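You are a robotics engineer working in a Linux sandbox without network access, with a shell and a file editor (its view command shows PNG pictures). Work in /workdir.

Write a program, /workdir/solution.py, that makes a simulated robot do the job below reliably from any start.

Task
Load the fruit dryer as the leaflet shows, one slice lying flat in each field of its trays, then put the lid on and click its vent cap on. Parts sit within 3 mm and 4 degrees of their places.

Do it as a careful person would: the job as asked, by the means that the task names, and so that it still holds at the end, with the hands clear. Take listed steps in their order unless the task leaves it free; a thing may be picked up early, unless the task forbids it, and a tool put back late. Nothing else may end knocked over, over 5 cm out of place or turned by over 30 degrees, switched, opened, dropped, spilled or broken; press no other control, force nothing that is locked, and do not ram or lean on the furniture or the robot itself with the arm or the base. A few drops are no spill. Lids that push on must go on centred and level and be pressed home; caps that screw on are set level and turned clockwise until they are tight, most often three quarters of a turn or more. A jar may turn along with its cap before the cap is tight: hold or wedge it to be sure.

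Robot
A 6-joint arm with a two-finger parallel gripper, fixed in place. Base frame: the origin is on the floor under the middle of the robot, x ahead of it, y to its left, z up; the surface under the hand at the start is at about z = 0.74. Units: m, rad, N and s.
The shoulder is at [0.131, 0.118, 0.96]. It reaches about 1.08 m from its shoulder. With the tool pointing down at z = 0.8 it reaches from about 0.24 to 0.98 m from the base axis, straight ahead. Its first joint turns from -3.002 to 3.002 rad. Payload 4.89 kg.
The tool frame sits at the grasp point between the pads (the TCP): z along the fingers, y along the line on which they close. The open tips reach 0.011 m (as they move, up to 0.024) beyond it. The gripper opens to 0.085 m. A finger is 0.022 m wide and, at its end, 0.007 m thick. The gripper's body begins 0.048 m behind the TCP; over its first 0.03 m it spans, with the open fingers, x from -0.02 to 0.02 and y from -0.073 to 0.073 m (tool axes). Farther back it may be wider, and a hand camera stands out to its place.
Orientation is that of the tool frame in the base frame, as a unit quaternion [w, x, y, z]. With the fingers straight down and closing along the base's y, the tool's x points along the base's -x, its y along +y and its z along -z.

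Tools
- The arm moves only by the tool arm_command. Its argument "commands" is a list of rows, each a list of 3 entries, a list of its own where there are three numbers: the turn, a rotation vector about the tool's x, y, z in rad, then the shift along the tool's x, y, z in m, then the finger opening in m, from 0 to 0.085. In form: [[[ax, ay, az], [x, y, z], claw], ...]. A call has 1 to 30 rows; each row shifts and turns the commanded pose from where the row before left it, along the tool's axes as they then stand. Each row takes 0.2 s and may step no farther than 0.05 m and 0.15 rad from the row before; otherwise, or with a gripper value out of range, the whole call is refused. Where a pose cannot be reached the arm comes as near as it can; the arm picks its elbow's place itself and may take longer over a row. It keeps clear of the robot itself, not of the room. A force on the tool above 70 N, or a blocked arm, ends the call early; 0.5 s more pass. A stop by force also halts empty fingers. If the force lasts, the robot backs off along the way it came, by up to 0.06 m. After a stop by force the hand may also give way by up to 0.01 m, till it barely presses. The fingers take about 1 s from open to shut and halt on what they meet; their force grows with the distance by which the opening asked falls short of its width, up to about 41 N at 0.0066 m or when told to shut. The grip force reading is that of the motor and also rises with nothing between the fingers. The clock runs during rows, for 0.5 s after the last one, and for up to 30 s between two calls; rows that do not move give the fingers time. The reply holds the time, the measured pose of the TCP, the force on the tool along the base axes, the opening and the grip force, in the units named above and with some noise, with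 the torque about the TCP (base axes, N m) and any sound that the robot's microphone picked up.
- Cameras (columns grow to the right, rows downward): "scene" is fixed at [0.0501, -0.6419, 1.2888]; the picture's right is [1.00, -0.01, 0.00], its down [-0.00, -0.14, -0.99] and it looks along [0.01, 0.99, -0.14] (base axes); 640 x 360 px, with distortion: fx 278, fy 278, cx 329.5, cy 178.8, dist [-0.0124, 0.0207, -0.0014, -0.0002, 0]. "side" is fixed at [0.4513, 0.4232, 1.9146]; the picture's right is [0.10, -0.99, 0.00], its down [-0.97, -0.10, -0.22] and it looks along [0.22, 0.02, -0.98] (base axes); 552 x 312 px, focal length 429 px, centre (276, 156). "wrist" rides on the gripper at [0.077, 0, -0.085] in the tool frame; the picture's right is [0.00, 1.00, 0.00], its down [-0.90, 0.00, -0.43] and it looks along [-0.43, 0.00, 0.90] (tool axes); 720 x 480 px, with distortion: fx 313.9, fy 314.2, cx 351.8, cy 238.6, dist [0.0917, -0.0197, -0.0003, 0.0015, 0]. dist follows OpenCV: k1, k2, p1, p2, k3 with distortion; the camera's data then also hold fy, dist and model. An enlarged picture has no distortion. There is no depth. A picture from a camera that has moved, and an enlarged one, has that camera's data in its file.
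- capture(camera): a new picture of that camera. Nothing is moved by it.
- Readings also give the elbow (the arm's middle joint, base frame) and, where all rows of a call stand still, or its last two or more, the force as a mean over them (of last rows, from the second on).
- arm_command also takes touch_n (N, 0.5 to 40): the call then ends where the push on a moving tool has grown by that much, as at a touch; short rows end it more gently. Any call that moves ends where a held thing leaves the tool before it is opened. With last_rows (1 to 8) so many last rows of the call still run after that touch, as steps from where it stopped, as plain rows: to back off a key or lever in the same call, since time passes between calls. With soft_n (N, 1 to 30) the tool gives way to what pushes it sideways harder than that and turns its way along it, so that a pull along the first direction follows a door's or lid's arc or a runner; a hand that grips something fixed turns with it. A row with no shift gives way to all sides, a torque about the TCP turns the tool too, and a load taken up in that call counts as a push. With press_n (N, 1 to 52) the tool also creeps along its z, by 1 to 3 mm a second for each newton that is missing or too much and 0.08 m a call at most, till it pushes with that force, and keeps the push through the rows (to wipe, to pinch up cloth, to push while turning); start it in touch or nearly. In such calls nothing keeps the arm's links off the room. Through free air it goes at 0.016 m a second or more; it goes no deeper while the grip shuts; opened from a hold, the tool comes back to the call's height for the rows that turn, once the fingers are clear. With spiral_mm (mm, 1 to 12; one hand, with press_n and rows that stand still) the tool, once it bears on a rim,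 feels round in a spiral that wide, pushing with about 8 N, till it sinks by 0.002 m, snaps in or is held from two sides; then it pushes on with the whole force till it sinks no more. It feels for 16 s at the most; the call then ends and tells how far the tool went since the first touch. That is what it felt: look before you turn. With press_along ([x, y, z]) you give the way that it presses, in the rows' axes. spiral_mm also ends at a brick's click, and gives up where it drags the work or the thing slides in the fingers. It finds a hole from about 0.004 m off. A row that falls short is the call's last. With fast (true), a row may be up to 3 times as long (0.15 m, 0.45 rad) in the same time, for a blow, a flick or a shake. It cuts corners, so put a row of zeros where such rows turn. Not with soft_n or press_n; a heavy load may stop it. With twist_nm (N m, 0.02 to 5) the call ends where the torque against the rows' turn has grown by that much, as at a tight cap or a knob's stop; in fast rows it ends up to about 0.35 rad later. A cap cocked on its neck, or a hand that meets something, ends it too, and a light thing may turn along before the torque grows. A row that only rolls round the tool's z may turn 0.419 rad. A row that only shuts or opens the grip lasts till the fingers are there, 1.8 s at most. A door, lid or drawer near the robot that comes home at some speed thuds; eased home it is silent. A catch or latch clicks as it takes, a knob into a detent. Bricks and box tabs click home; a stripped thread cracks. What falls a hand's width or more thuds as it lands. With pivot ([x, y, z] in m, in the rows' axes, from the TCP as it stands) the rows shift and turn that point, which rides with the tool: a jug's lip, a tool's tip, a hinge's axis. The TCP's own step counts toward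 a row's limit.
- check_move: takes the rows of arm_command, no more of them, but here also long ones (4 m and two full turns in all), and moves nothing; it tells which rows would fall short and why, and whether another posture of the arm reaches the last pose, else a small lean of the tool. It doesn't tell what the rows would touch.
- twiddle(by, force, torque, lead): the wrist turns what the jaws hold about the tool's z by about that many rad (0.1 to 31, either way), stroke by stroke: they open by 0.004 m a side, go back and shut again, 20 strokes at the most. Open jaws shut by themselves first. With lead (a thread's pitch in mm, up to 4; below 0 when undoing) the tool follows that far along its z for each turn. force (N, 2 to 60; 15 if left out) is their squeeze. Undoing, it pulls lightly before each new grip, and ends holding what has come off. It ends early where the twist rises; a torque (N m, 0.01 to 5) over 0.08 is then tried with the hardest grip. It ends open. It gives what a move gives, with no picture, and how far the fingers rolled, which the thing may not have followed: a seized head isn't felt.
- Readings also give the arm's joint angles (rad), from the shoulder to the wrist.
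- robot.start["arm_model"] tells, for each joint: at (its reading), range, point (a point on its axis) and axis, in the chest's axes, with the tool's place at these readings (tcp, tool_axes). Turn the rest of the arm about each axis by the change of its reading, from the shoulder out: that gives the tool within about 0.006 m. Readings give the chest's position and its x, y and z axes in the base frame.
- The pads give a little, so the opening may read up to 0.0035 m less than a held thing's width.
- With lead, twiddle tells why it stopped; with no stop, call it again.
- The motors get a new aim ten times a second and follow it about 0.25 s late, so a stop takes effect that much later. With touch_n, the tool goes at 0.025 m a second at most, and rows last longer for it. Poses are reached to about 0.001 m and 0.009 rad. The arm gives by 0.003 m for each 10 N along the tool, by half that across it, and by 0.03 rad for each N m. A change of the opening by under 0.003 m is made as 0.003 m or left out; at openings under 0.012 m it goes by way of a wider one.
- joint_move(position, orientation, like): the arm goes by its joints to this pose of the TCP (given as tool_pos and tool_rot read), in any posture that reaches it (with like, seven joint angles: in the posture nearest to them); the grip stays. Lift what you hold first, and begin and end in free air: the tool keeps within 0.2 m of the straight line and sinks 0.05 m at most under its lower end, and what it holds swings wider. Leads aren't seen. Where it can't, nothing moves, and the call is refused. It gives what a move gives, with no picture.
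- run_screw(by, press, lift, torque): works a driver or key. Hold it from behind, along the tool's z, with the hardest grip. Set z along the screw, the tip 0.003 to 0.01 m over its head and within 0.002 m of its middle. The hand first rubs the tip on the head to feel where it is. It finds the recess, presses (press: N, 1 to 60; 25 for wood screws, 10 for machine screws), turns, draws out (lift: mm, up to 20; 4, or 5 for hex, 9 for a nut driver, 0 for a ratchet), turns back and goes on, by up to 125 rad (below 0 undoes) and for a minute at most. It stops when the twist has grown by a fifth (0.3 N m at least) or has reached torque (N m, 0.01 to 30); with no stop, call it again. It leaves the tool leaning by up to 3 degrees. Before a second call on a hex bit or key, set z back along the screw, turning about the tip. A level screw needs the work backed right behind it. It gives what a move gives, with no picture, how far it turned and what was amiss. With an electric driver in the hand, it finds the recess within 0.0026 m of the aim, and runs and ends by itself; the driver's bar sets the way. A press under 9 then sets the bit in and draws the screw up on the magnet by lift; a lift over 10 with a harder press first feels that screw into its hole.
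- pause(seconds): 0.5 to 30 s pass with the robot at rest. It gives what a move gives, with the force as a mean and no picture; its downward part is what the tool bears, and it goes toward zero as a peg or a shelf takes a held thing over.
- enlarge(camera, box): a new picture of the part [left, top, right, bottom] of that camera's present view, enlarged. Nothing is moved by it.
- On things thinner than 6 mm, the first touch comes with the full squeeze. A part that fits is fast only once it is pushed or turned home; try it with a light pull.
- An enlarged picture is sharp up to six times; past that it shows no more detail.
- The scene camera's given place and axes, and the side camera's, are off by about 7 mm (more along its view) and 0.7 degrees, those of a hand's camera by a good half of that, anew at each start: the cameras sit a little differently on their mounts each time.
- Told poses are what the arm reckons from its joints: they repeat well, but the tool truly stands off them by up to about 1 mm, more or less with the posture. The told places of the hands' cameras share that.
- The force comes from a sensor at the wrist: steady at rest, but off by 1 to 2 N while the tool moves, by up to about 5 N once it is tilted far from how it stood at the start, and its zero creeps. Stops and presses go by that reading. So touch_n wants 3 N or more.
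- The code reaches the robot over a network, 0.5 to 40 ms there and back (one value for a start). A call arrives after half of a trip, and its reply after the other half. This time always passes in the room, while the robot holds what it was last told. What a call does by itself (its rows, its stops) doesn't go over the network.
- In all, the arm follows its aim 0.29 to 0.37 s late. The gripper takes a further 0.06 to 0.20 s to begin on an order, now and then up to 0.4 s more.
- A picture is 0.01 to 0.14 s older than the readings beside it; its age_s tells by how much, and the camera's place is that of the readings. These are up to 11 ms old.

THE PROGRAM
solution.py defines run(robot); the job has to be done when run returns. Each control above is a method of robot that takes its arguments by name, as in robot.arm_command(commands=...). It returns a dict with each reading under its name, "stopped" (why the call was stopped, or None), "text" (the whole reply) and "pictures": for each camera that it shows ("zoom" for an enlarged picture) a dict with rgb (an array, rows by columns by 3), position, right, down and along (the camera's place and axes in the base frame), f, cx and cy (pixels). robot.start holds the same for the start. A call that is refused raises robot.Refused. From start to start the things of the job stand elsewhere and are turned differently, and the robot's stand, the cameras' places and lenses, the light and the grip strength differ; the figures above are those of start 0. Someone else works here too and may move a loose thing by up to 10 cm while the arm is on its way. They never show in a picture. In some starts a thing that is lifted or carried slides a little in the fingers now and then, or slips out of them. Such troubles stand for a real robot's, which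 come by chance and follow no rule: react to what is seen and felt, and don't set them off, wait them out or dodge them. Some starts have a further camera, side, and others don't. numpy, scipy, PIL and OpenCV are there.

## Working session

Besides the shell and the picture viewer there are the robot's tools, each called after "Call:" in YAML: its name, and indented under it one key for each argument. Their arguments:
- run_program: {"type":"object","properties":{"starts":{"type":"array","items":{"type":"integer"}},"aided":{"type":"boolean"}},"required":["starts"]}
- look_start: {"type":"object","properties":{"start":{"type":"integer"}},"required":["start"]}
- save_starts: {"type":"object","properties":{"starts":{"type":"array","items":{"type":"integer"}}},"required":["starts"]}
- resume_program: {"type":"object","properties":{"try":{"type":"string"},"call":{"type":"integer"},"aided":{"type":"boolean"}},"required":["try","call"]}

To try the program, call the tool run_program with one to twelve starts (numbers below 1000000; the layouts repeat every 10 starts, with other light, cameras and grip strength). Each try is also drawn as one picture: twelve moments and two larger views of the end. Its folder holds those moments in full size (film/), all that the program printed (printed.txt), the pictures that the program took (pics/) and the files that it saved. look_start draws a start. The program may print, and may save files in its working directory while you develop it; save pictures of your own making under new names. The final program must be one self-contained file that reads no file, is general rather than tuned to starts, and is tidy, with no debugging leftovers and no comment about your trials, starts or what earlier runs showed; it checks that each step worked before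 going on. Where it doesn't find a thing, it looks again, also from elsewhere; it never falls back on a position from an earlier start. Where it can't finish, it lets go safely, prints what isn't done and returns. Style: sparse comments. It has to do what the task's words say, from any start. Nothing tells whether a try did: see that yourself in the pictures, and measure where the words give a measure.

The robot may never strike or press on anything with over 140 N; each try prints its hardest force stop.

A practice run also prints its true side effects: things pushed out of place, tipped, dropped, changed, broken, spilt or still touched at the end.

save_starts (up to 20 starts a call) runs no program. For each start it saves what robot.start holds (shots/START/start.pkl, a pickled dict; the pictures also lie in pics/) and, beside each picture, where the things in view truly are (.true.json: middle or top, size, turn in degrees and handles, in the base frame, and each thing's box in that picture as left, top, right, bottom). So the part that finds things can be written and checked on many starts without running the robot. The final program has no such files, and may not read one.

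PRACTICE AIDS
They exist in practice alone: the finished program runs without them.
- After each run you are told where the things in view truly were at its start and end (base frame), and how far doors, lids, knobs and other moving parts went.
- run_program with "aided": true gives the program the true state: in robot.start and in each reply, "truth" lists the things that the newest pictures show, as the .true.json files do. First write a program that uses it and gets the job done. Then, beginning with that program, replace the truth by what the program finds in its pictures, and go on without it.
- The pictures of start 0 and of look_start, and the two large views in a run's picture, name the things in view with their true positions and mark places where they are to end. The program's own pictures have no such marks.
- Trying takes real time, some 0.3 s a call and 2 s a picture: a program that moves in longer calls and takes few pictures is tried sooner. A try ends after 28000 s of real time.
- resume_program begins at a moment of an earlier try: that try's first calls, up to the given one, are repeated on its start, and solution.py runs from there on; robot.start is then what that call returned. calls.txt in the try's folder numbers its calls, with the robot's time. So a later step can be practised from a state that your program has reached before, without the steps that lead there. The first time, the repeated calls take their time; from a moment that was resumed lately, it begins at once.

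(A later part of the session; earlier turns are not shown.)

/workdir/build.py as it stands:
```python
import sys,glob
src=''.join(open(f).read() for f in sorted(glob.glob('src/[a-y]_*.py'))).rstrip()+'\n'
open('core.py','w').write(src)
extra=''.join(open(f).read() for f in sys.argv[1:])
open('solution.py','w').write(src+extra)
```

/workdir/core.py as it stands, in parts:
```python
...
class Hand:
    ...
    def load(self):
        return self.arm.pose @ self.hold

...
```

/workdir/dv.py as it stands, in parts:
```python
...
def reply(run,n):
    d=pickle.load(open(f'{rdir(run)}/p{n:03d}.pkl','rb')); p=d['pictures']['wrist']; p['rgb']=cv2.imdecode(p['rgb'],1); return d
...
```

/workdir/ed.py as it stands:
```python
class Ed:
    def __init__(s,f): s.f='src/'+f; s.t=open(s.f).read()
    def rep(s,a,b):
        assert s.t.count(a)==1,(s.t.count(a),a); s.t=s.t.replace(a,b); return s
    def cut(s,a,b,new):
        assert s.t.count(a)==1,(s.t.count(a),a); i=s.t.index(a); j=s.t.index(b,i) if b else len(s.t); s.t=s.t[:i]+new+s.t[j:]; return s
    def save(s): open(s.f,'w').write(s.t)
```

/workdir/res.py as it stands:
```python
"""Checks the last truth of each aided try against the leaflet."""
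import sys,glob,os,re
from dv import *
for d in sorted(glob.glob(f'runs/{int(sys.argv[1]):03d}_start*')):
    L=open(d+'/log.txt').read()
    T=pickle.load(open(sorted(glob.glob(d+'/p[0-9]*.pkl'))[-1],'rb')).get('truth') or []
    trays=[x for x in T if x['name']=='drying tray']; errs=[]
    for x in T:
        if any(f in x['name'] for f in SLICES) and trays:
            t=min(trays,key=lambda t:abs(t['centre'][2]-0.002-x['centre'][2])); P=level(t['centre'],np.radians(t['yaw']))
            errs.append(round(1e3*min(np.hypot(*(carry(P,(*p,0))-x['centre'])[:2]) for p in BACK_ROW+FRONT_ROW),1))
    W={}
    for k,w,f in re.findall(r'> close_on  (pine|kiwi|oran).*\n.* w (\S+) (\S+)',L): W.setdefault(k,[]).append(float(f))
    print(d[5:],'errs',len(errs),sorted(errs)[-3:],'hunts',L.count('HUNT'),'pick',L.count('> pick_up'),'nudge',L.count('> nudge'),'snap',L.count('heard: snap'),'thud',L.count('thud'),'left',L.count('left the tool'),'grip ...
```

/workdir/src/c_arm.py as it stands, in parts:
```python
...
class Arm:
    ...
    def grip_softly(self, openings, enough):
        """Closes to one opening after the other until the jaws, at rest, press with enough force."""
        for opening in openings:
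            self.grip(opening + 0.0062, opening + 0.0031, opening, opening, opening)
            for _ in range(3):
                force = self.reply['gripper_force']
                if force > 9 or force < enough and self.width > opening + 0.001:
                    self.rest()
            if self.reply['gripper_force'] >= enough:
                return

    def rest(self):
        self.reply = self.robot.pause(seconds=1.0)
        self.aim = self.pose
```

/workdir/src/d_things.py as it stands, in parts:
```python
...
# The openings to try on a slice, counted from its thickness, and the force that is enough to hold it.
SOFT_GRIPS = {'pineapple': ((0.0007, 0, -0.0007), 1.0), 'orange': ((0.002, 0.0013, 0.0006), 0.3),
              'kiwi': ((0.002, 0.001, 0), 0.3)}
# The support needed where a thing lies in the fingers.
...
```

Call:
run_program:
  starts: [961776,1,2,3,4,5,7,8]
  aided: true

```text
start 961776: the program ran to its end; ended at 652 s after 324 calls; force stops 0; side effects: none; picture: runs/038_start961776/film.png
truly, at the start (base frame, m): fruit dryer base middle [0.775, 0.456, 0.771], turned -89.0 degrees; drying tray middle [0.566, 0.722, 0.756], turned -89.0 degrees; pineapple ring middle [0.815, 0.261, 0.757], turned -90.0 degrees; pineapple ring middle [0.73, 0.178, 0.757], turned -23.0 degrees; pineapple ring middle [0.562, 0.096, 0.757], turned 44.0 degrees; pineapple ring middle [0.814, 0.093, 0.757], turned 111.0 degrees; pineapple ring middle [0.647, 0.263, 0.757], turned 178.0 degrees; pineapple ring middle [0.562, 0.18, 0.757], turned -115.0 degrees; drying tray middle [0.774, 0.714, 0.756], turned -89.0 degrees; orange slice middle [0.73, 0.094, 0.757], turned -90.0 degrees; orange slice middle [0.563, 0.264, 0.757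], turned -23.0 degrees; orange slice middle [0.814, 0.177, 0.757], turned 44.0 degrees; kiwi slice middle [0.731, 0.262, 0.757], turned 111.0 degrees; kiwi slice middle [0.646, 0.095, 0.757], turned 178.0 degrees; kiwi slice middle [0.646, 0.179, 0.757], turned -115.0 degrees; dryer lid middle [0.579, 0.448, 0.758], turned -93.0 degrees
truly, at the end (base frame, m): fruit dryer base middle [0.775, 0.456, 0.771], turned -89.0 degrees; drying tray middle [0.779, 0.457, 0.814], turned -89.0 degrees; pineapple ring middle [0.82, 0.383, 0.812], turned -91.0 degrees; pineapple ring middle [0.74, 0.457, 0.812], turned -24.0 degrees; pineapple ring middle [0.816, 0.532, 0.812], turned 43.0 degrees; pineapple ring middle [0.741, 0.382, 0.812], turned 111.0 degrees; pineapple ring middle [0.818, 0.458, 0.812], turned 178.0 degrees; pineapple ring middle [0.738, 0.53, 0.812], turned -116.0 degrees; drying tray middle [0.78, 0.457, 0.842], turned -89.0 degrees; orange slice middle [0.818, 0.459, 0.84], turned -90.0 degrees; orange slice middle [0.816, 0.532, 0.84], turned -23.0 degrees; orange slice middle [0.82, 0.384, 0.84], turned 43.0 degrees; kiwi slice middle [0.742, 0.383, 0.84], turned 110.0 degrees; kiwi slice middle [0.738, 0.529, 0.84], turned 177.0 degrees; kiwi slice middle [0.741, 0.457, 0.84], turned -116.0 degrees; dryer lid middle [0.78, 0.457, 0.872], turned -89.0 degrees
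The dryer is loaded and closed; its cap clicked.
calls {'pic': 90, 'call': 324} real 964 cpu 51

start 1: the program ran to its end; ended at 609 s after 306 calls; force stops 0; side effects: none; picture: runs/038_start1/film.png
truly, at the start (base frame, m): fruit dryer base middle [0.768, 0.44, 0.771], turned -89.0 degrees; drying tray middle [0.554, 0.72, 0.756], turned -89.0 degrees; pineapple ring middle [0.762, 0.258, 0.757], turned -89.0 degrees; pineapple ring middle [0.68, 0.172, 0.757], turned -22.0 degrees; pineapple ring middle [0.515, 0.083, 0.757], turned 45.0 degrees; pineapple ring middle [0.766, 0.09, 0.757], turned 112.0 degrees; pineapple ring middle [0.594, 0.254, 0.757], turned 179.0 degrees; pineapple ring middle [0.512, 0.167, 0.757], turned -114.0 degrees; drying tray middle [0.775, 0.705, 0.756], turned -99.0 degrees; orange slice middle [0.683, 0.088, 0.757], turned -89.0 degrees; orange slice middle [0.51, 0.251, 0.757], turned -22.0 degrees; orange slice middle [0.764, 0.174, 0.757], turned 45.0 degrees; kiwi slice middle [0.678, 0.256, 0.757], turned 112.0 degrees; kiwi slice middle [0.599, 0.086, 0.757], turned 179.0 degrees; kiwi slice middle [0.596, 0.17, 0.757], turned -114.0 degrees; dryer lid middle [0.568, 0.44, 0.758], turned -90.0 degrees
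truly, at the end (base frame, m): fruit dryer base middle [0.768, 0.44, 0.771], turned -89.0 degrees; drying tray middle [0.773, 0.44, 0.814], turned -88.0 degrees; pineapple ring middle [0.736, 0.365, 0.812], turned -103.0 degrees; pineapple ring middle [0.734, 0.439, 0.812], turned -22.0 degrees; pineapple ring middle [0.809, 0.514, 0.812], turned 46.0 degrees; pineapple ring middle [0.813, 0.367, 0.812], turned 113.0 degrees; pineapple ring middle [0.811, 0.441, 0.812], turned 180.0 degrees; pineapple ring middle [0.732, 0.512, 0.812], turned -114.0 degrees; drying tray middle [0.772, 0.44, 0.842], turned -88.0 degrees; orange slice middle [0.811, 0.441, 0.84], turned -92.0 degrees; orange slice middle [0.809, 0.516, 0.84], turned -26.0 degrees; orange slice middle [0.814, 0.368, 0.84], turned 41.0 degrees; kiwi slice middle [0.736, 0.364, 0.84], turned 137.0 degrees; kiwi slice middle [0.731, 0.513, 0.84], turned 175.0 degrees; kiwi slice middle [0.733, 0.438, 0.84], turned -118.0 degrees; dryer lid middle [0.772, 0.44, 0.872], turned -88.0 degrees
Looking again: the fingers missed the tray
The dryer is loaded and closed; its cap clicked.
calls {'pic': 90, 'call': 306} real 865 cpu 62

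start 2: the program ran to its end; ended at 591 s after 303 calls; force stops 0; side effects: none; picture: runs/038_start2/film.png
truly, at the start (base frame, m): fruit dryer base middle [0.765, 0.456, 0.771], turned -89.0 degrees; drying tray middle [0.565, 0.708, 0.756], turned -95.0 degrees; pineapple ring middle [0.797, 0.253, 0.757], turned -87.0 degrees; pineapple ring middle [0.718, 0.164, 0.757], turned -20.0 degrees; pineapple ring middle [0.556, 0.07, 0.757], turned 47.0 degrees; pineapple ring middle [0.807, 0.085, 0.757], turned 114.0 degrees; pineapple ring middle [0.629, 0.243, 0.757], turned -179.0 degrees; pineapple ring middle [0.551, 0.154, 0.757], turned -112.0 degrees; drying tray middle [0.782, 0.718, 0.756], turned -87.0 degrees; orange slice middle [0.723, 0.08, 0.757], turned -87.0 degrees; orange slice middle [0.546, 0.238, 0.757], turned -20.0 degrees; orange slice middle [0.802, 0.169, 0.757], turned 47.0 degrees; kiwi slice middle [0.713, 0.248, 0.757], turned 114.0 degrees; kiwi slice middle [0.639, 0.075, 0.757], turned -179.0 degrees; kiwi slice middle [0.634, 0.159, 0.757], turned -112.0 degrees; dryer lid middle [0.568, 0.44, 0.758], turned -90.0 degrees
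truly, at the end (base frame, m): fruit dryer base middle [0.765, 0.456, 0.771], turned -89.0 degrees; drying tray middle [0.769, 0.456, 0.814], turned -89.0 degrees; pineapple ring middle [0.811, 0.382, 0.812], turned -87.0 degrees; pineapple ring middle [0.732, 0.455, 0.812], turned -20.0 degrees; pineapple ring middle [0.807, 0.531, 0.812], turned 47.0 degrees; pineapple ring middle [0.732, 0.381, 0.812], turned 115.0 degrees; pineapple ring middle [0.809, 0.456, 0.812], turned -179.0 degrees; pineapple ring middle [0.729, 0.53, 0.812], turned -112.0 degrees; drying tray middle [0.769, 0.455, 0.842], turned -89.0 degrees; orange slice middle [0.808, 0.456, 0.84], turned -86.0 degrees; orange slice middle [0.807, 0.531, 0.84], turned -19.0 degrees; orange slice middle [0.81, 0.382, 0.84], turned 43.0 degrees; kiwi slice middle [0.732, 0.38, 0.84], turned 110.0 degrees; kiwi slice middle [0.728, 0.529, 0.84], turned -178.0 degrees; kiwi slice middle [0.731, 0.454, 0.84], turned -111.0 degrees; dryer lid middle [0.768, 0.455, 0.872], turned -89.0 degrees
Looking again: the orange does not lie in the fingers as it should
The dryer is loaded and closed; its cap clicked.
calls {'pic': 90, 'call': 303} real 881 cpu 54

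start 3: the program ran to its end; ended at 614 s after 318 calls; force stops 0; side effects: none; picture: runs/038_start3/film.png
truly, at the start (base frame, m): fruit dryer base middle [0.761, 0.44, 0.771], turned -90.0 degrees; drying tray middle [0.585, 0.72, 0.756], turned -91.0 degrees; pineapple ring middle [0.761, 0.258, 0.757], turned -90.0 degrees; pineapple ring middle [0.676, 0.174, 0.757], turned -23.0 degrees; pineapple ring middle [0.508, 0.09, 0.757], turned 44.0 degrees; pineapple ring middle [0.76, 0.09, 0.757], turned 111.0 degrees; pineapple ring middle [0.593, 0.258, 0.757], turned 178.0 degrees; pineapple ring middle [0.508, 0.174, 0.757], turned -115.0 degrees; drying tray middle [0.778, 0.713, 0.756], turned -84.0 degrees; orange slice middle [0.676, 0.09, 0.757], turned -90.0 degrees; orange slice middle [0.509, 0.258, 0.757], turned -23.0 degrees; orange slice middle [0.76, 0.174, 0.757], turned 44.0 degrees; kiwi slice middle [0.677, 0.258, 0.757], turned 111.0 degrees; kiwi slice middle [0.592, 0.09, 0.757], turned 178.0 degrees; kiwi slice middle [0.592, 0.174, 0.757], turned -115.0 degrees; dryer lid middle [0.57, 0.441, 0.758], turned -89.0 degrees
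truly, at the end (base frame, m): fruit dryer base middle [0.76, 0.44, 0.771], turned -90.0 degrees; drying tray middle [0.765, 0.44, 0.814], turned -90.0 degrees; pineapple ring middle [0.726, 0.366, 0.812], turned -109.0 degrees; pineapple ring middle [0.726, 0.44, 0.812], turned -28.0 degrees; pineapple ring middle [0.804, 0.514, 0.812], turned 39.0 degrees; pineapple ring middle [0.803, 0.366, 0.812], turned 116.0 degrees; pineapple ring middle [0.803, 0.44, 0.812], turned 175.0 degrees; pineapple ring middle [0.726, 0.514, 0.812], turned -120.0 degrees; drying tray middle [0.765, 0.44, 0.842], turned -90.0 degrees; orange slice middle [0.804, 0.44, 0.84], turned -94.0 degrees; orange slice middle [0.803, 0.514, 0.84], turned -27.0 degrees; orange slice middle [0.804, 0.366, 0.84], turned 40.0 degrees; kiwi slice middle [0.725, 0.366, 0.84], turned 122.0 degrees; kiwi slice middle [0.725, 0.514, 0.84], turned 174.0 degrees; kiwi slice middle [0.726, 0.44, 0.84], turned -120.0 degrees; dryer lid middle [0.765, 0.44, 0.872], turned -90.0 degrees
Looking again: the pineapple does not lie in the fingers as it should
The dryer is loaded and closed; its cap clicked.
calls {'pic': 96, 'call': 318} real 935 cpu 62

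start 4: the program ran to its end; ended at 568 s after 295 calls; force stops 0; side effects: none; picture: runs/038_start4/film.png
truly, at the start (base frame, m): fruit dryer base middle [0.767, 0.432, 0.771], turned -86.0 degrees; drying tray middle [0.565, 0.716, 0.756], turned -90.0 degrees; pineapple ring middle [0.798, 0.245, 0.757], turned -90.0 degrees; pineapple ring middle [0.714, 0.161, 0.757], turned -23.0 degrees; pineapple ring middle [0.545, 0.079, 0.757], turned 44.0 degrees; pineapple ring middle [0.797, 0.077, 0.757], turned 111.0 degrees; pineapple ring middle [0.63, 0.246, 0.757], turned 178.0 degrees; pineapple ring middle [0.546, 0.163, 0.757], turned -115.0 degrees; drying tray middle [0.768, 0.692, 0.756], turned -92.0 degrees; orange slice middle [0.713, 0.077, 0.757], turned -90.0 degrees; orange slice middle [0.546, 0.247, 0.757], turned -23.0 degrees; orange slice middle [0.798, 0.161, 0.757], turned 44.0 degrees; kiwi slice middle [0.714, 0.245, 0.757], turned 111.0 degrees; kiwi slice middle [0.629, 0.078, 0.757], turned 178.0 degrees; kiwi slice middle [0.63, 0.162, 0.757], turned -115.0 degrees; dryer lid middle [0.568, 0.445, 0.758], turned -91.0 degrees
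truly, at the end (base frame, m): fruit dryer base middle [0.767, 0.432, 0.771], turned -86.0 degrees; drying tray middle [0.772, 0.433, 0.814], turned -86.0 degrees; pineapple ring middle [0.738, 0.356, 0.812], turned -90.0 degrees; pineapple ring middle [0.733, 0.43, 0.812], turned -24.0 degrees; pineapple ring middle [0.806, 0.509, 0.812], turned 43.0 degrees; pineapple ring middle [0.816, 0.362, 0.812], turned 111.0 degrees; pineapple ring middle [0.811, 0.435, 0.812], turned 178.0 degrees; pineapple ring middle [0.727, 0.503, 0.812], turned -116.0 degrees; drying tray middle [0.771, 0.432, 0.842], turned -86.0 degrees; orange slice middle [0.81, 0.436, 0.84], turned -90.0 degrees; orange slice middle [0.805, 0.508, 0.84], turned -24.0 degrees; orange slice middle [0.815, 0.362, 0.84], turned 40.0 degrees; kiwi slice middle [0.738, 0.356, 0.84], turned 121.0 degrees; kiwi slice middle [0.728, 0.503, 0.84], turned 178.0 degrees; kiwi slice middle [0.732, 0.429, 0.84], turned -116.0 degrees; dryer lid middle [0.772, 0.432, 0.872], turned -86.0 degrees
Looking again: the orange is not where it was
The dryer is loaded and closed; its cap clicked.
calls {'pic': 89, 'call': 295} real 852 cpu 53

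start 5: the program ran to its end; ended at 620 s after 316 calls; force stops 0; side effects: none; picture: runs/038_start5/film.png
truly, at the start (base frame, m): fruit dryer base middle [0.769, 0.424, 0.771], turned -89.0 degrees; drying tray middle [0.571, 0.698, 0.756], turned -91.0 degrees; pineapple ring middle [0.791, 0.241, 0.757], turned -90.0 degrees; pineapple ring middle [0.707, 0.157, 0.757], turned -23.0 degrees; pineapple ring middle [0.539, 0.073, 0.757], turned 44.0 degrees; pineapple ring middle [0.791, 0.073, 0.757], turned 111.0 degrees; pineapple ring middle [0.623, 0.241, 0.757], turned 178.0 degrees; pineapple ring middle [0.539, 0.157, 0.757], turned -115.0 degrees; drying tray middle [0.77, 0.707, 0.756], turned -92.0 degrees; orange slice middle [0.707, 0.073, 0.757], turned -90.0 degrees; orange slice middle [0.539, 0.241, 0.757], turned -23.0 degrees; orange slice middle [0.791, 0.157, 0.757], turned 44.0 degrees; kiwi slice middle [0.707, 0.241, 0.757], turned 111.0 degrees; kiwi slice middle [0.623, 0.073, 0.757], turned 178.0 degrees; kiwi slice middle [0.623, 0.157, 0.757], turned -115.0 degrees; dryer lid middle [0.575, 0.436, 0.758], turned -86.0 degrees
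truly, at the end (base frame, m): fruit dryer base middle [0.769, 0.424, 0.771], turned -89.0 degrees; drying tray middle [0.773, 0.424, 0.814], turned -89.0 degrees; pineapple ring middle [0.813, 0.352, 0.812], turned -104.0 degrees; pineapple ring middle [0.734, 0.424, 0.812], turned -23.0 degrees; pineapple ring middle [0.81, 0.499, 0.812], turned 44.0 degrees; pineapple ring middle [0.736, 0.35, 0.812], turned 112.0 degrees; pineapple ring middle [0.812, 0.426, 0.812], turned 179.0 degrees; pineapple ring middle [0.733, 0.498, 0.812], turned -115.0 degrees; drying tray middle [0.773, 0.425, 0.842], turned -89.0 degrees; orange slice middle [0.812, 0.426, 0.84], turned -94.0 degrees; orange slice middle [0.81, 0.5, 0.84], turned -27.0 degrees; orange slice middle [0.814, 0.351, 0.84], turned 40.0 degrees; kiwi slice middle [0.736, 0.351, 0.84], turned -152.0 degrees; kiwi slice middle [0.733, 0.498, 0.84], turned 174.0 degrees; kiwi slice middle [0.734, 0.423, 0.84], turned -119.0 degrees; dryer lid middle [0.774, 0.425, 0.872], turned -89.0 degrees
Looking again: the fingers met something above the tray
The dryer is loaded and closed; its cap clicked.
calls {'pic': 91, 'call': 316} real 940 cpu 61

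start 7: the program ran to its end; ended at 619 s after 305 calls; force stops 0; side effects: none; picture: runs/038_start7/film.png
truly, at the start (base frame, m): fruit dryer base middle [0.763, 0.455, 0.771], turned -92.0 degrees; drying tray middle [0.558, 0.717, 0.756], turned -93.0 degrees; pineapple ring middle [0.762, 0.255, 0.757], turned -87.0 degrees; pineapple ring middle [0.683, 0.167, 0.757], turned -20.0 degrees; pineapple ring middle [0.52, 0.073, 0.757], turned 47.0 degrees; pineapple ring middle [0.772, 0.088, 0.757], turned 114.0 degrees; pineapple ring middle [0.594, 0.246, 0.757], turned -179.0 degrees; pineapple ring middle [0.515, 0.157, 0.757], turned -112.0 degrees; drying tray middle [0.775, 0.72, 0.756], turned -89.0 degrees; orange slice middle [0.688, 0.083, 0.757], turned -87.0 degrees; orange slice middle [0.511, 0.241, 0.757], turned -20.0 degrees; orange slice middle [0.767, 0.172, 0.757], turned 47.0 degrees; kiwi slice middle [0.678, 0.251, 0.757], turned 114.0 degrees; kiwi slice middle [0.604, 0.078, 0.757], turned -179.0 degrees; kiwi slice middle [0.599, 0.162, 0.757], turned -112.0 degrees; dryer lid middle [0.566, 0.454, 0.758], turned -91.0 degrees
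truly, at the end (base frame, m): fruit dryer base middle [0.763, 0.455, 0.771], turned -92.0 degrees; drying tray middle [0.767, 0.455, 0.814], turned -92.0 degrees; pineapple ring middle [0.802, 0.38, 0.812], turned -87.0 degrees; pineapple ring middle [0.728, 0.456, 0.812], turned -20.0 degrees; pineapple ring middle [0.808, 0.528, 0.812], turned 48.0 degrees; pineapple ring middle [0.725, 0.383, 0.812], turned 114.0 degrees; pineapple ring middle [0.806, 0.454, 0.812], turned -179.0 degrees; pineapple ring middle [0.731, 0.53, 0.812], turned -111.0 degrees; drying tray middle [0.766, 0.455, 0.842], turned -92.0 degrees; orange slice middle [0.805, 0.454, 0.84], turned -86.0 degrees; orange slice middle [0.808, 0.527, 0.84], turned -20.0 degrees; orange slice middle [0.803, 0.379, 0.84], turned 47.0 degrees; kiwi slice middle [0.724, 0.382, 0.84], turned 115.0 degrees; kiwi slice middle [0.729, 0.531, 0.84], turned -178.0 degrees; kiwi slice middle [0.727, 0.456, 0.84], turned -111.0 degrees; dryer lid middle [0.767, 0.455, 0.872], turned -92.0 degrees
Looking again: the lid does not lie in the fingers as it should
The dryer is loaded and closed; its cap clicked.
calls {'pic': 92, 'call': 305} real 907 cpu 62

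start 8: the program ran to its end; ended at 558 s after 288 calls; force stops 0; side effects: none; picture: runs/038_start8/film.png
truly, at the start (base frame, m): fruit dryer base middle [0.761, 0.429, 0.771], turned -89.0 degrees; drying tray middle [0.577, 0.713, 0.756], turned -89.0 degrees; pineapple ring middle [0.761, 0.25, 0.757], turned -87.0 degrees; pineapple ring middle [0.681, 0.162, 0.757], turned -20.0 degrees; pineapple ring middle [0.517, 0.071, 0.757], turned 47.0 degrees; pineapple ring middle [0.769, 0.082, 0.757], turned 114.0 degrees; pineapple ring middle [0.593, 0.242, 0.757], turned -179.0 degrees; pineapple ring middle [0.513, 0.155, 0.757], turned -112.0 degrees; drying tray middle [0.777, 0.7, 0.756], turned -83.0 degrees; orange slice middle [0.685, 0.078, 0.757], turned -87.0 degrees; orange slice middle [0.51, 0.239, 0.757], turned -20.0 degrees; orange slice middle [0.765, 0.166, 0.757], turned 47.0 degrees; kiwi slice middle [0.677, 0.246, 0.757], turned 114.0 degrees; kiwi slice middle [0.601, 0.074, 0.757], turned -179.0 degrees; kiwi slice middle [0.597, 0.158, 0.757], turned -112.0 degrees; dryer lid middle [0.56, 0.449, 0.758], turned -89.0 degrees
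truly, at the end (base frame, m): fruit dryer base middle [0.761, 0.429, 0.771], turned -89.0 degrees; drying tray middle [0.766, 0.43, 0.814], turned -89.0 degrees; pineapple ring middle [0.728, 0.356, 0.812], turned -102.0 degrees; pineapple ring middle [0.727, 0.429, 0.812], turned -21.0 degrees; pineapple ring middle [0.803, 0.505, 0.812], turned 49.0 degrees; pineapple ring middle [0.806, 0.357, 0.812], turned 114.0 degrees; pineapple ring middle [0.805, 0.431, 0.812], turned -180.0 degrees; pineapple ring middle [0.725, 0.504, 0.812], turned -113.0 degrees; drying tray middle [0.766, 0.431, 0.842], turned -89.0 degrees; orange slice middle [0.805, 0.431, 0.84], turned -87.0 degrees; orange slice middle [0.804, 0.506, 0.84], turned -20.0 degrees; orange slice middle [0.806, 0.357, 0.84], turned 47.0 degrees; kiwi slice middle [0.729, 0.356, 0.84], turned 127.0 degrees; kiwi slice middle [0.725, 0.503, 0.84], turned -179.0 degrees; kiwi slice middle [0.727, 0.43, 0.84], turned -112.0 degrees; dryer lid middle [0.766, 0.431, 0.872], turned -89.0 degrees
The dryer is loaded and closed; its cap clicked.
calls {'pic': 84, 'call': 288} real 820 cpu 47
```

```bash
cd /workdir && python res.py 38; for d in runs/038*; do echo $d; grep -A4 -E "> close_on  (kiwi|oran)" $d/log.txt | grep -E "close_on|^ *#[0-9]+ t" | sed -E 's/ *> close_on  (....).*/\n\1/; s/.* n([0-9]+) .* w (.*)/ n\1 \2;/' | tr -d '\n' | sed 's/oran/\n  oran/g; s/kiwi/\n  kiwi/g'; echo; done
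```

```text
038_start1 errs 12 [np.float64(1.0), np.float64(1.4), np.float64(1.6)] hunts 1 pick 0 nudge 1 snap 1 thud 0 left 0 grip {'pine': (0.1, 4.5), 'kiwi': (0.5, 0.8), 'oran': (0.2, 0.6)}
038_start2 errs 12 [np.float64(1.4), np.float64(1.8), np.float64(2.0)] hunts 1 pick 0 nudge 0 snap 1 thud 0 left 2 grip {'pine': (1.5, 3.5), 'kiwi': (0.4, 0.9), 'oran': (0.1, 0.8)}
038_start3 errs 12 [np.float64(1.0), np.float64(1.0), np.float64(1.0)] hunts 2 pick 1 nudge 0 snap 1 thud 0 left 5 grip {'pine': (0.0, 3.4), 'kiwi': (0.0, 0.7), 'oran': (0.6, 0.8)}
038_start4 errs 12 [np.float64(1.1), np.float64(1.3), np.float64(1.4)] hunts 1 pick 0 nudge 0 snap 1 thud 0 left 0 grip {'pine': (0.2, 4.2), 'kiwi': (0.5, 1.0), 'oran': (0.9, 1.4)}
038_start5 errs 12 [np.float64(1.3), np.float64(1.3), np.float64(1.3)] hunts 1 pick 0 nudge 2 snap 1 thud 0 left 5 grip {'pine': (0.1, 3.7), 'kiwi': (0.4, 0.7), 'oran': (0.2, 0.6)}
038_start7 errs 12 [np.float64(0.9), np.float64(0.9), np.float64(1.4)] hunts 1 pick 0 nudge 1 snap 1 thud 0 left 1 grip {'pine': (1.0, 3.8), 'kiwi': (0.3, 0.6), 'oran': (0.6, 0.8)}
038_start8 errs 12 [np.float64(0.8), np.float64(1.0), np.float64(1.5)] hunts 0 pick 0 nudge 1 snap 1 thud 0 left 2 grip {'pine': (1.4, 3.9), 'kiwi': (0.0, 0.8), 'oran': (0.0, 1.2)}
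038_start961776 errs 12 [np.float64(1.7), np.float64(1.7), np.float64(2.2)] hunts 0 pick 0 nudge 7 snap 1 thud 0 left 0 grip {'pine': (0.6, 4.6), 'kiwi': (0.4, 0.4), 'oran': (0.5, 1.2)}
runs/038_start1

  kiwi n5 0.0461 0.5;
  oran n5 0.0557 0.2; n5 0.055 1.6;
  oran n5 0.0557 0.6;
  kiwi n5 0.0454 0.8;
  oran n5 0.0557 0.4;
  kiwi n5 0.0451 0.6;
runs/038_start2

  kiwi n5 0.0455 0.4;
  oran n5 0.0556 0.6;
  oran n5 0.0556 0.5;
  kiwi n5 0.0455 0.7;
  oran n5 0.0551 0.1; n5 0.0543 0.1; n5 0.0543 0.1;
  oran n5 0.0556 0.8;
  kiwi n5 0.0455 0.9;
runs/038_start3

  kiwi n5 0.0456 0.4;
  oran n5 0.0556 0.6;
  oran n5 0.0556 0.6;
  kiwi n5 0.0456 0.7;
  oran n5 0.0556 0.8;
  kiwi n5 0.0451 0.0; n5 0.0449 0.6;
runs/038_start4

  kiwi n5 0.0461 0.5;
  oran n5 0.0554 0.9;
  oran n5 0.0554 1.1;
  kiwi n5 0.0457 0.8;
  oran n5 0.0554 1.4;
  kiwi n5 0.0457 1.0;
runs/038_start5

  kiwi n5 0.0456 0.7;
  oran n5 0.0556 0.4;
  oran n5 0.0556 0.2; n5 0.0556 0.8 stopped in row 5: the held thing left the tool; the commanded pose is now the measured one; n0 0.0553 1.3;
  kiwi n5 0.0452 0.4;
  oran n5 0.0556 0.6;
  kiwi n5 0.0452 0.6;
runs/038_start7

  kiwi n5 0.0452 0.3;
  oran n5 0.0556 0.6;
  oran n5 0.0556 0.7;
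  kiwi n5 0.0455 0.6;
  oran n5 0.0551 0.8;
  kiwi n5 0.0455 0.6;
runs/038_start8

  kiwi n5 0.0454 0.0; n5 0.0443 0.6;
  oran n5 0.0562 0.0; n5 0.0551 1.4 stopped in row 5: the held thing left the tool; the commanded pose is now the measured one; n0 0.0551 1.0;
  oran n5 0.0562 0.7;
  kiwi n5 0.0457 0.6;
  oran n5 0.0554 1.2;
  kiwi n5 0.0457 0.8;
runs/038_start961776

  kiwi n5 0.0451 0.4;
  oran n5 0.0557 0.5;
  oran n5 0.0557 0.5;
  kiwi n5 0.0451 0.4;
  oran n5 0.0557 1.2;
  kiwi n5 0.046 0.4;
```

```bash
cd /workdir && grep -n -B22 -A30 "Mishap('the orange does not" runs/038_start2/log.txt | cut -c1-190 | head -90
```

```text
1530-    fit V65 84 [0.7334 0.3893 0.8352 y0.0 t0.0] -> [0.7370 0.3893 0.8353 y-0.0 t0.0] sup 0.01 sp 0.17
1531-    fit V65 84 [0.8014 0.4553 0.8352 y0.0 t0.0] -> [0.8055 0.4564 0.8353 y-0.0 t0.0] sup 0.18 sp 0.24
1532-  > next_loose  orange
1533-  < next_loose = [0.8022 0.1681 0.7522 y0.0 t0.0]
1534-  > next_loose  kiwi
1535-  < next_loose = [0.7134 0.2475 0.7521 y0.0 t0.0]
1536-  > lay  orange (0.0740 0.0390)
1537-    > next_loose  orange
1538-    < next_loose = [0.8022 0.1681 0.7522 y0.0 t0.0]
1539-    > take  orange [0.8022 0.1681 0.7522 y0.0 t0.0] ((0.7679 0.0000) (0.5179 0.0000) (1.0179 0.0000))
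1540-      #218 t425.5 n11 [0.8022, 0.1682, 0.8244] F [-0.2, 0.1, 0.9] w 0.0684 0.0
1541-      #219 PIC 66
1542-      fit V66 120 [0.8022 0.1681 0.7522 y0.0 t0.0] -> [0.8021 0.1686 0.7520 y-0.0 t0.1] sup 1.00 sp 0.21
1543-        #220 t431.2 n26 [0.803, 0.1683, 0.7686] F [0.5, -0.1, 1.9] w 0.0684 0.1 stopped in row 26: the force on the tool changed by as much as was asked; the commanded pose now lies on 
1544-      < lower  [0.8021 0.1686 0.7745 y-136.0 t180.0] 0.0110 = -0.0059
1545-      #221 t432.2 n2 [0.8015, 0.1679, 0.7748] F [-0.2, -0.1, 0.5] w 0.0684 0.1
1546-      > close_on  orange [0.8019 0.1684 0.7525 y44.0 t0.0]
1547-        #222 t434.1 n5 [0.8015, 0.1679, 0.7749] F [-0.3, -0.1, 0.2] w 0.0551 0.1
1548-        #223 t435.9 n5 [0.8015, 0.1679, 0.7749] F [0.1, 0.0, 0.3] w 0.0543 0.1
1549-        #224 t437.8 n5 [0.8015, 0.1679, 0.7749] F [-0.4, 0.0, 0.2] w 0.0543 0.1
1550-      > check_hold 
1551-        #225 PIC 67
1552:      ! check_hold Mishap('the orange does not lie in the fingers as it should')
1553:    ! take Mishap('the orange does not lie in the fingers as it should')
1554:  ! lay Mishap('the orange does not lie in the fingers as it should')
1555:! fill Mishap('the orange does not lie in the fingers as it should')
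1556-> let_go 
1557-  #226 t438.9 n1 [0.8015, 0.1679, 0.7749] F [-0.1, -0.1, 0.4] w 0.0593 0.1
1558-  #227 t440.9 n7 [0.8015, 0.1682, 0.914] F [0.1, -0.1, 0.4] w 0.0593 0.1
1559-  #228 t442.4 n1 [0.8016, 0.1682, 0.9142] F [-0.3, -0.1, 0.4] w 0.0853 0.1
1560-> recover  orange [0.8022 0.1681 0.7522 y0.0 t0.0]
1561-  > find_stray  orange [0.8022 0.1681 0.7522 y0.0 t0.0]
1562-    #229 t444.6 n8 [0.8015, 0.1082, 1.0234] F [-0.1, 0.1, -0.2] w 0.0853 0.1
1563-    #230 PIC 68
1564-    #231 t447.5 n11 [0.7438, 0.1519, 1.0234] F [-0.1, 0.1, 1.2] w 0.0853 0.1
1565-    #232 PIC 69
1566-    #233 t450.4 n11 [0.7706, 0.2194, 1.0233] F [-0.4, -0.3, 1.2] w 0.0853 0.0
1567-    #234 PIC 70
1568-    #235 t453.3 n11 [0.8469, 0.1806, 1.0266] F [0.3, 0.1, 0.2] w 0.0853 0.0
1569-    #236 PIC 71
1570-    HUNT orange [68, 69, 70, 71] [0.7094 0.1822 0.7517 y37.6 t0.3] 1.0821610384622689 marks [[0.78, 0.9, 0.64, 0.88], [0.58, 0.65, -0.36, 0.19]] truth (0.0005 (0.7090 0.1820 0.7570) 0) 
1571-  < find_stray = [0.7094 0.1822 0.7517 y37.6 t0.3]
1572-  > lies_free  orange [0.7094 0.1822 0.7517 y37.6 t0.3]
1573-  < lies_free = True
1574-> view_stack 
1575-  #237 t461.8 n8 [0.7907, 0.4581, 1.0103] F [0.3, -0.4, 1.1] w 0.0853 0.1
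1576-  #238 PIC 72
1577-  > follow_stack  V72
1578-    fit V72 1134 [0.7704 0.4563 0.8262 y-89.0 t0.0] -> [0.7704 0.4563 0.8258 y-89.0 t0.1] sup 0.76 sp 0.09
1579-  < follow_stack = True
1580-< view_stack = V72
1581-> fill  V72 
1582-  > note_laid  V72
1583-    fit V72 156 [0.8074 0.5313 0.8352 y0.0 t0.0] -> [0.8075 0.5315 0.8351 y-0.0 t0.0] sup 0.44 sp 0.21
1584-    fit V72 156 [0.8074 0.5313 0.8352 y0.0 t0.0] -> [0.8073 0.5313 0.8350 y-0.0 t0.0] sup 0.42 sp 0.22
1585-    fit V72 156 [0.8094 0.4573 0.8352 y0.0 t0.0] -> [0.8093 0.4566 0.8349 y-0.0 t0.0] sup 0.35 sp 0.20
```

```bash
cd /workdir && python - <<'E'
import pickle,glob,numpy as np
for f in sorted(glob.glob('runs/037*/haz.pkl')):
    D=pickle.load(open(f,'rb'))
    for i,x in enumerate(D):
        if x[0]!='orange': continue
        ev=x[7] or abs(x[5]-x[8])>1.1 or x[6]>x[9]+4
        if ev: print(f[10:-8],x[:5],'w %.1f F %.1f st %s | w %.1f F %.1f'%x[5:],' prev F %.1f'%D[i-1][9], ' next',(D[i+1][1],round(D[i+1][8],1),D[i+1][9]))
E
grep -B3 -A8 "close_on  orange" runs/038_start8/log.txt | cut -c1-170 | head -24;  grep -A6 "close_on  orange" runs/038_start5/log.txt | cut -c1-170 | sed -n 8,16p
```

```text
tart1 ('orange', 0.7, 'A', 2, 2.1) w 0.5 F 0.0 st True | w 0.5 F 0.1  prev F 2.7  next (0, 1.2, 3.1)
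tart1 ('orange', 0, 'B', 1, 2.3) w 0.9 F 1.0 st True | w 0.9 F 0.9  prev F 3.1  next (0, 0.9, 0.3)
tart1 ('orange', -0.7, 'B', 1, 2.7) w 0.3 F 0.0 st True | w 0.3 F 0.0  prev F 5.0  next (1.4, 0.4, 1.9)
tart13 ('orange', 1.4, 'A', 0, 2.0) w -0.3 F 0.0 st True | w 0.3 F 0.0  prev F 11.4  next (1.4, 1.0, 0.5)
tart13 ('orange', 1.4, 'B', 1, 2.2) w -0.3 F 0.0 st True | w 0.3 F 0.4  prev F 0.5  next (2.1, 0.3, 0.0)
tart13 ('orange', 0, 'A', 4, 2.4) w 0.1 F 0.9 st True | w 0.4 F 1.7  prev F 3.7  next (0.7, 0.4, 0.2)
tart13 ('orange', -0.7, 'B', 8, 2.3) w 0.8 F 1.4 st True | w 0.8 F 1.6  prev F 4.5  next (0.7, 0.4, 0.9)
tart18 ('orange', 1.4, 'B', 2, 2.0) w 2.6 F 0.0 st True | w 0.2 F 1.1  prev F 0.5  next (-0.7, 1.5, 3.4)
tart18 ('orange', -0.7, 'B', 13, 2.5) w 1.2 F 2.3 st True | w 1.2 F 2.3  prev F 2.8  next (1.4, 0.5, 0.1)
tart18 ('orange', 0.7, 'A', 4, 2.2) w 1.7 F 0.1 st True | w 1.7 F 0.0  prev F 2.2  next (0, 1.1, 2.9)
tart18 ('orange', 0, 'A', 11, 2.7) w 9.2 F 1.0 st True | w 0.8 F 0.6  prev F 3.1  next (0.7, 0.4, 0.2)
tart18 ('orange', 0, 'B', 1, 2.1) w 1.1 F 3.5 st True | w 0.8 F 2.4  prev F 3.6  next (-0.7, 1.8, 3.5)
tart2562 ('orange', 0.7, 'A', 1, 2.1) w 0.4 F 0.0 st True | w 0.4 F 0.1  prev F 2.5  next (0, 0.4, 0.0)
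tart2562 ('orange', 0, 'A', 0, 2.5) w 0.4 F 0.1 st True | w 0.4 F 0.0  prev F 0.1  next (1.4, -0.3, 0.0)
tart2562 ('orange', 0.7, 'B', 3, 1.9) w 4.9 F 1.2 st True | w 1.0 F 2.1  prev F 3.4  next (-0.7, 1.1, 5.3)
tart2562 ('orange', -0.7, 'A', 5, 2.1) w 5.2 F 1.1 st True | w 0.8 F 0.6  prev F 4.1  next (-0.7, 1.1, 1.9)
tart2562 ('orange', -0.7, 'B', 3, 2.2) w 0.3 F 0.0 st True | w 0.3 F 0.1  prev F 2.4  next (-2, -0.4, 2.6)
tart4 ('orange', 0.7, 'A', 6, 3.4) w 0.8 F 3.0 st True | w 0.8 F 2.0  prev F 10.9  next (2.1, 0.1, 0.4)
tart4 ('orange', 0.7, 'B', 1, 1.9) w 1.2 F 2.9 st True | w 1.2 F 1.2  prev F 1.5  next (1.4, 0.8, 0.5)
tart4 ('orange', 1.4, 'A', 1, 2.0) w 2.6 F 0.0 st True | w 0.1 F 0.6  prev F 0.5  next (0, 1.2, 2.2)
tart4 ('orange', 0, 'B', 2, 2.5) w 1.2 F 2.7 st True | w 1.2 F 2.1  prev F 3.3  next (2.1, 0.1, 0.9)
tart4 ('orange', 0, 'A', 23, 2.3) w 3.0 F 1.1 st True | w 0.8 F 0.6  prev F 3.0  next (-0.7, 1.1, 2.6)
tart4 ('orange', -0.7, 'A', 2, 2.4) w 1.5 F 0.7 st True | w 1.1 F 0.9  prev F 3.1  next (0, 0.4, 0.7)
tart5 ('orange', 0.7, 'B', 10, 2.4) w 1.4 F 1.6 st True | w 1.0 F 1.8  prev F 2.1  next (2.1, 0.7, 0.8)
tart5 ('orange', -0.7, 'A', 0, 2.7) w 1.5 F 2.9 st True | w 1.8 F 3.3  prev F 0.8  next (-0.7, 1.5, 4.4)
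tart5 ('orange', -0.7, 'B', 1, 2.5) w 1.8 F 2.0 st True | w 3.5 F 0.0  prev F 4.4  next (1.4, 0.7, 0.5)
tart5 ('orange', 0.7, 'A', 5, 2.5) w 1.0 F 0.9 st True | w 1.0 F 0.5  prev F 3.1  next (2.1, 0.7, 0.0)
tart7 ('orange', 0.7, 'B', 0, 2.1) w 5.4 F 1.4 st True | w 0.4 F 1.6  prev F 4.6  next (2.1, 0.3, 0.2)
tart7 ('orange', 1.4, 'A', 2, 2.2) w 0.5 F 1.1 st True | w 0.5 F 1.1  prev F 1.1  next (0, 1.7, 2.4)
tart7 ('orange', 0, 'A', 4, 2.3) w 1.7 F 2.6 st True | w 1.1 F 2.7  prev F 2.6  next (-0.7, 1.8, 2.9)
tart7 ('orange', -0.7, 'B', 22, 2.2) w 1.1 F 0.0 st True | w 1.1 F 0.2  prev F 2.7  next (0.7, 0.2, 0.9)
tart7 ('orange', 0.7, 'A', 0, 2.5) w 6.9 F 1.9 st True | w 0.2 F 0.9  prev F 0.2  next (2.1, 0.6, 0.1)
tart961776 ('orange', 0, 'A', 2, 2.4) w 0.5 F 0.1 st True | w 0.5 F 0.0  prev F 2.8  next (-0.7, 1.4, 4.1)
tart961776 ('orange', 0, 'B', 2, 2.3) w -0.0 F 0.2 st True | w -0.0 F 0.1  prev F 3.0  next (1.4, 0.6, 0.9)
        #180 t351.7 n26 [0.51, 0.2393, 0.7696] F [0.1, 0.6, 1.0] w 0.0684 0.1 stopped in row 25: the force on the tool changed by as much as was asked; the commanded pose
      < lower  [0.5095 0.2387 0.7761 y-136.0 t177.7] 0.0110 = -0.0065
      #181 t352.8 n2 [0.5096, 0.2383, 0.7758] F [0.4, 0.3, 0.3] w 0.0684 0.0
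      > close_on  orange [0.5100 0.2391 0.7530 y44.0 t0.0]
        #182 t354.6 n5 [0.5096, 0.2383, 0.7758] F [0.6, 0.3, 0.2] w 0.0562 0.0
        #183 t356.7 n5 [0.5095, 0.2382, 0.7761] F [-0.3, 0.0, 0.0] w 0.0551 1.4 stopped in row 5: the held thing left the tool; the commanded pose is now the measured one
        #184 t358.2 n0 [0.5096, 0.2382, 0.7761] F [-0.1, 0.1, -0.3] w 0.0551 1.0
      > check_hold 
        #185 PIC 56
        fit V56 120 [0.5102 0.2389 0.7530 y44.0 t0.0] -> [0.5101 0.2393 0.7530 y44.0 t0.3] sup 0.97 sp 0.14
        fit V56 120 [0.5102 0.2389 0.7530 y44.0 t0.0] -> [0.5100 0.2389 0.7534 y44.0 t0.2] sup 0.63 sp 0.17
      < check_hold = V56
--
        #197 t385.8 n26 [0.6861, 0.0786, 0.7689] F [-0.2, 0.8, 1.1] w 0.0688 0.0 stopped in row 26: the force on the tool changed by as much as was asked; the commanded p
      < lower  [0.6854 0.0786 0.7756 y-135.9 t180.0] 0.0110 = -0.0067
      #198 t386.8 n2 [0.6849, 0.0791, 0.775] F [0.1, 0.4, -0.6] w 0.0688 0.0
      > close_on  orange [0.6855 0.0787 0.7528 y44.1 t0.0]
        #199 t388.8 n5 [0.6848, 0.0791, 0.775] F [0.1, 0.5, 0.8] w 0.0562 0.7
      > check_hold 
        #200 PIC 60
        fit V60 120 [0.6849 0.0793 0.7528 y44.1 t0.0] -> [0.6845 0.0795 0.7531 y44.1 t0.1] sup 0.97 sp 0.14
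        fit V60 120 [0.6849 0.0793 0.7528 y44.1 t0.0] -> [0.6846 0.0794 0.7532 y44.0 t0.6] sup 0.47 sp 0.16
      < check_hold = V60
    < take = [0.6855 0.0787 0.7528 y44.1 t0.0]
--
      > close_on  orange [0.7069 0.0731 0.7524 y48.2 t0.0]
        #225 t446.4 n5 [0.7067, 0.0735, 0.7743] F [-0.3, 0.5, -0.7] w 0.0556 0.2
        #226 t448.4 n5 [0.7067, 0.0735, 0.7748] F [-0.4, 0.6, -0.9] w 0.0556 0.8 stopped in row 5: the held thing left the tool; the commanded pose is now the measured on
        #227 t449.9 n0 [0.7068, 0.0736, 0.7748] F [-0.4, 0.4, -1.0] w 0.0553 1.3
      > check_hold 
        #228 PIC 67
        fit V67 120 [0.7066 0.0734 0.7524 y48.2 t0.0] -> [0.7064 0.0739 0.7525 y48.2 t0.2] sup 1.00 sp 0.15
--
```

```bash
cd /workdir && python - <<'E'
import pickle,glob,numpy as np
from itertools import groupby
for f in sorted(glob.glob('runs/037*/haz.pkl')):
    D=pickle.load(open(f,'rb'))
    for k,g in groupby(D,lambda x:x[:3]):
        g=list(g)
        if k[1]>=2 and k[0]!='pineapple': print(f[13:-8],k,' '.join('%.1f/%.1f'%(x[5],x[6]) for x in g[:16]))
E
```

```text
t1 ('orange', 2.1, 'B') 0.4/0.8 0.4/0.7 0.4/0.6 0.4/0.6 0.4/0.8 0.4/0.2 0.4/0.6 0.4/0.6 0.4/1.1 0.4/0.6 0.4/0.5 0.4/0.7 0.4/1.1 0.4/0.9 0.4/1.3 0.4/0.4
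t13 ('orange', 2.1, 'B') 0.3/0.0 -0.2/0.0 -0.2/0.1 0.6/0.1 0.3/0.0 0.3/0.1 -0.2/0.1 -0.2/0.1 -0.2/0.0 0.6/0.0 0.3/0.1 0.3/0.1 -0.2/0.0 0.3/0.0 0.3/0.0 -0.2/0.0
t13 ('orange', 2.1, 'A') 0.3/0.9 0.3/0.1 0.3/0.7 0.3/0.9 0.3/1.0 0.3/0.6 0.3/0.4 0.6/0.8 0.6/0.6 0.6/0.7 0.3/0.9 0.3/0.9 0.3/0.8 0.3/0.7 0.3/0.5 0.3/0.9
t13 ('kiwi', 2, 'A') 0.3/0.1 0.3/0.3 0.3/0.7 0.3/0.4 0.3/0.5 -0.0/0.7 0.3/0.2 0.3/0.1 0.3/0.2 0.3/0.1 0.3/0.9 0.8/0.9 0.3/0.5 -0.0/0.6
t18 ('orange', 2.1, 'A') 0.3/0.2 0.3/0.4 0.3/0.4 0.3/0.5 0.3/0.6 0.3/0.8 0.3/0.3 0.3/0.0 0.3/1.4 0.3/0.2 0.3/0.8 0.3/0.2 0.3/0.0 0.3/0.2 0.3/0.5 0.3/0.4
t2562 ('orange', 2.1, 'A') 0.3/0.4 0.3/0.3 0.3/0.6 0.3/0.4 0.3/0.3 0.3/0.7 0.3/0.6 0.3/1.0 0.3/1.3 0.3/0.8 0.3/0.1 0.3/0.6 0.3/0.2 0.3/0.9 0.3/0.6 0.3/0.6
t2562 ('orange', 2.1, 'B') 0.3/0.0 0.3/0.0 -0.2/0.0 -0.2/0.1 -0.2/0.1 -0.2/0.0 -0.2/0.1 -0.2/0.1 -0.2/0.1 -0.2/0.1 -0.2/0.1 -0.2/0.1 -0.2/0.1 -0.2/0.0 -0.2/0.0 -0.2/0.0
t2562 ('kiwi', 2, 'B') -0.0/0.2 -0.0/0.3 -0.0/0.8 -0.0/0.2 -0.0/0.7 0.3/0.7 0.3/0.4 0.3/1.0 -0.0/0.2 -0.0/0.3 -0.0/0.8 -0.0/0.9 -0.0/0.6 -0.0/0.6
t4 ('orange', 2.1, 'B') 0.1/0.5 0.9/0.5 0.9/0.4 0.9/0.7 0.9/0.5 0.1/0.5 0.1/0.4 0.9/0.6 0.1/1.3 0.9/0.7 0.1/0.9 0.1/1.2 0.1/0.1 0.1/0.9 0.1/0.4 0.1/0.5
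t4 ('orange', 2.1, 'A') 0.1/0.7 0.1/0.3 0.1/0.4 0.1/1.0 0.1/0.5 0.1/0.9 0.9/0.8 0.1/0.5 0.1/0.1 0.1/0.5 0.1/0.3 0.1/0.4 0.1/0.6 0.1/0.5 0.1/0.6 0.1/0.6
t5 ('orange', 2.1, 'A') 0.7/0.9 0.7/0.4 0.7/0.1 0.3/0.3 0.7/0.1 0.7/0.6 0.3/0.8 0.7/0.7 0.7/0.4 0.3/0.9 0.7/1.2 0.7/0.1 0.3/0.5 0.3/1.0 0.7/0.3 0.3/0.4
t5 ('orange', 2.1, 'B') 0.7/0.3 0.7/0.4 0.7/0.2 0.3/0.5 0.3/1.2 0.7/0.6 0.3/0.7 0.3/0.5 0.7/0.5 0.3/0.5 0.7/0.0 0.7/0.4 0.7/0.0 0.3/1.1 0.3/0.2 0.7/0.2
t7 ('orange', 2.1, 'B') 0.3/0.7 0.6/0.9 0.6/0.2 0.3/0.8 0.3/0.6 0.3/0.5 0.3/0.2 0.3/0.2 0.3/0.0 0.3/0.0 0.3/0.1 0.3/0.1 -0.2/0.1 -0.2/0.1 -0.2/0.0 0.3/0.0
t7 ('orange', 2.1, 'A') 0.6/0.0 0.6/0.0 0.6/0.0 0.6/0.3 0.6/0.3 0.6/0.2 0.6/0.6 0.6/0.0 0.6/0.0 0.6/0.1 0.6/0.5 0.6/0.5 0.6/0.1 0.3/0.1 0.3/0.1 0.3/0.4
t961776 ('orange', 2.1, 'B') 0.4/1.1 0.4/0.7 0.4/1.1 0.8/1.2 0.8/0.5 0.4/0.7 0.4/0.3 0.4/0.5 0.4/0.8 0.4/0.6 0.4/0.6 0.4/1.0 0.4/0.3 -0.1/1.0 0.4/0.9 0.4/0.2
t961776 ('orange', 2.1, 'A') 0.4/0.0 -0.1/0.0 -0.1/0.0 -0.1/0.0 -0.1/0.1 0.8/0.1 0.4/0.2 0.4/0.1 -0.1/0.0 -0.1/0.1 -0.1/0.0 -0.1/0.1 -0.1/0.1 -0.1/0.0 -0.1/0.1 0.4/0.1
t961776 ('kiwi', 2, 'A') 0.3/0.1 0.3/0.0 -0.1/0.1 -0.1/0.1 -0.1/0.3 -0.1/0.8 -0.1/0.4 -0.1/0.0 0.3/0.0 0.3/0.1 -0.1/0.1 -0.1/0.1 -0.1/0.2 0.3/0.1
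```

```bash
cd /workdir && python - <<'E'
import pickle,glob,numpy as np
from itertools import groupby
for f in sorted(glob.glob('runs/037*/haz.pkl')):
    D=pickle.load(open(f,'rb'))
    for k,g in groupby(D,lambda x:x[:3]):
        g=list(g)
        if k[1]>=2 and k[0]!='pineapple':
            a=np.array([(x[6],x[9]) for x in g]); print(f[13:-8],k,a.mean(0).round(2),a.std(0).round(2),'corr %.2f'%np.corrcoef(a.T)[0,1], 'both low',((a<0.3).all(1)).mean().round(2))
E
```

```text
t1 ('orange', 2.1, 'B') [0.69 0.57] [0.26 0.31] corr 0.29 both low 0.0
t13 ('orange', 2.1, 'B') [0.06 0.04] [0.06 0.05] corr 0.02 both low 1.0
t13 ('orange', 2.1, 'A') [0.68 0.6 ] [0.29 0.34] corr 0.09 both low 0.0
t13 ('kiwi', 2, 'A') [0.44 0.55] [0.28 0.25] corr 0.00 both low 0.0
t18 ('orange', 2.1, 'A') [0.41 0.39] [0.31 0.33] corr 0.71 both low 0.33
t2562 ('orange', 2.1, 'A') [0.6  0.63] [0.3  0.28] corr -0.11 both low 0.0
t2562 ('orange', 2.1, 'B') [0.06 0.06] [0.05 0.06] corr 0.27 both low 1.0
t2562 ('kiwi', 2, 'B') [0.55 0.6 ] [0.27 0.32] corr -0.11 both low 0.0
t4 ('orange', 2.1, 'B') [0.6  0.57] [0.3  0.19] corr -0.28 both low 0.0
t4 ('orange', 2.1, 'A') [0.54 0.58] [0.27 0.31] corr 0.18 both low 0.0
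t5 ('orange', 2.1, 'A') [0.54 0.48] [0.32 0.35] corr 0.01 both low 0.04
t5 ('orange', 2.1, 'B') [0.45 0.31] [0.29 0.28] corr 0.44 both low 0.17
t7 ('orange', 2.1, 'B') [0.21 0.18] [0.27 0.26] corr 0.82 both low 0.75
t7 ('orange', 2.1, 'A') [0.25 0.21] [0.23 0.24] corr 0.38 both low 0.5
t961776 ('orange', 2.1, 'B') [0.64 0.56] [0.33 0.33] corr 0.35 both low 0.08
t961776 ('orange', 2.1, 'A') [0.06 0.05] [0.06 0.05] corr -0.17 both low 1.0
t961776 ('kiwi', 2, 'A') [0.17 0.12] [0.21 0.16] corr 0.75 both low 0.71
```

```bash
cd /workdir && python - <<'E'
from ed import Ed
Ed('d_things.py').rep("""SOFT_GRIPS = {'pineapple': ((0.0007, 0, -0.0007), 1.0), 'orange': ((0.002, 0.0013, 0.0006), 0.3),
              'kiwi': ((0.002, 0.001, 0), 0.3)}""",
"""SOFT_GRIPS = {'pineapple': ((0.0014, 0.0007, 0, -0.0007), 1.0),
              **dict.fromkeys(('orange', 'kiwi'), ((0.002, 0.0012, 0.0004, -0.0004), 0.3))}""").save()
Ed('c_arm.py').rep("""            for _ in range(3):
                force = self.reply['gripper_force']
                if force > 9 or force < enough and self.width > opening + 0.001:
                    self.rest()
""","""            for _ in range(3):
                if not enough <= self.reply['gripper_force'] < 9:
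                    self.rest()
""").save()
E
python build.py dbg.py
```

```text
(no output)
```

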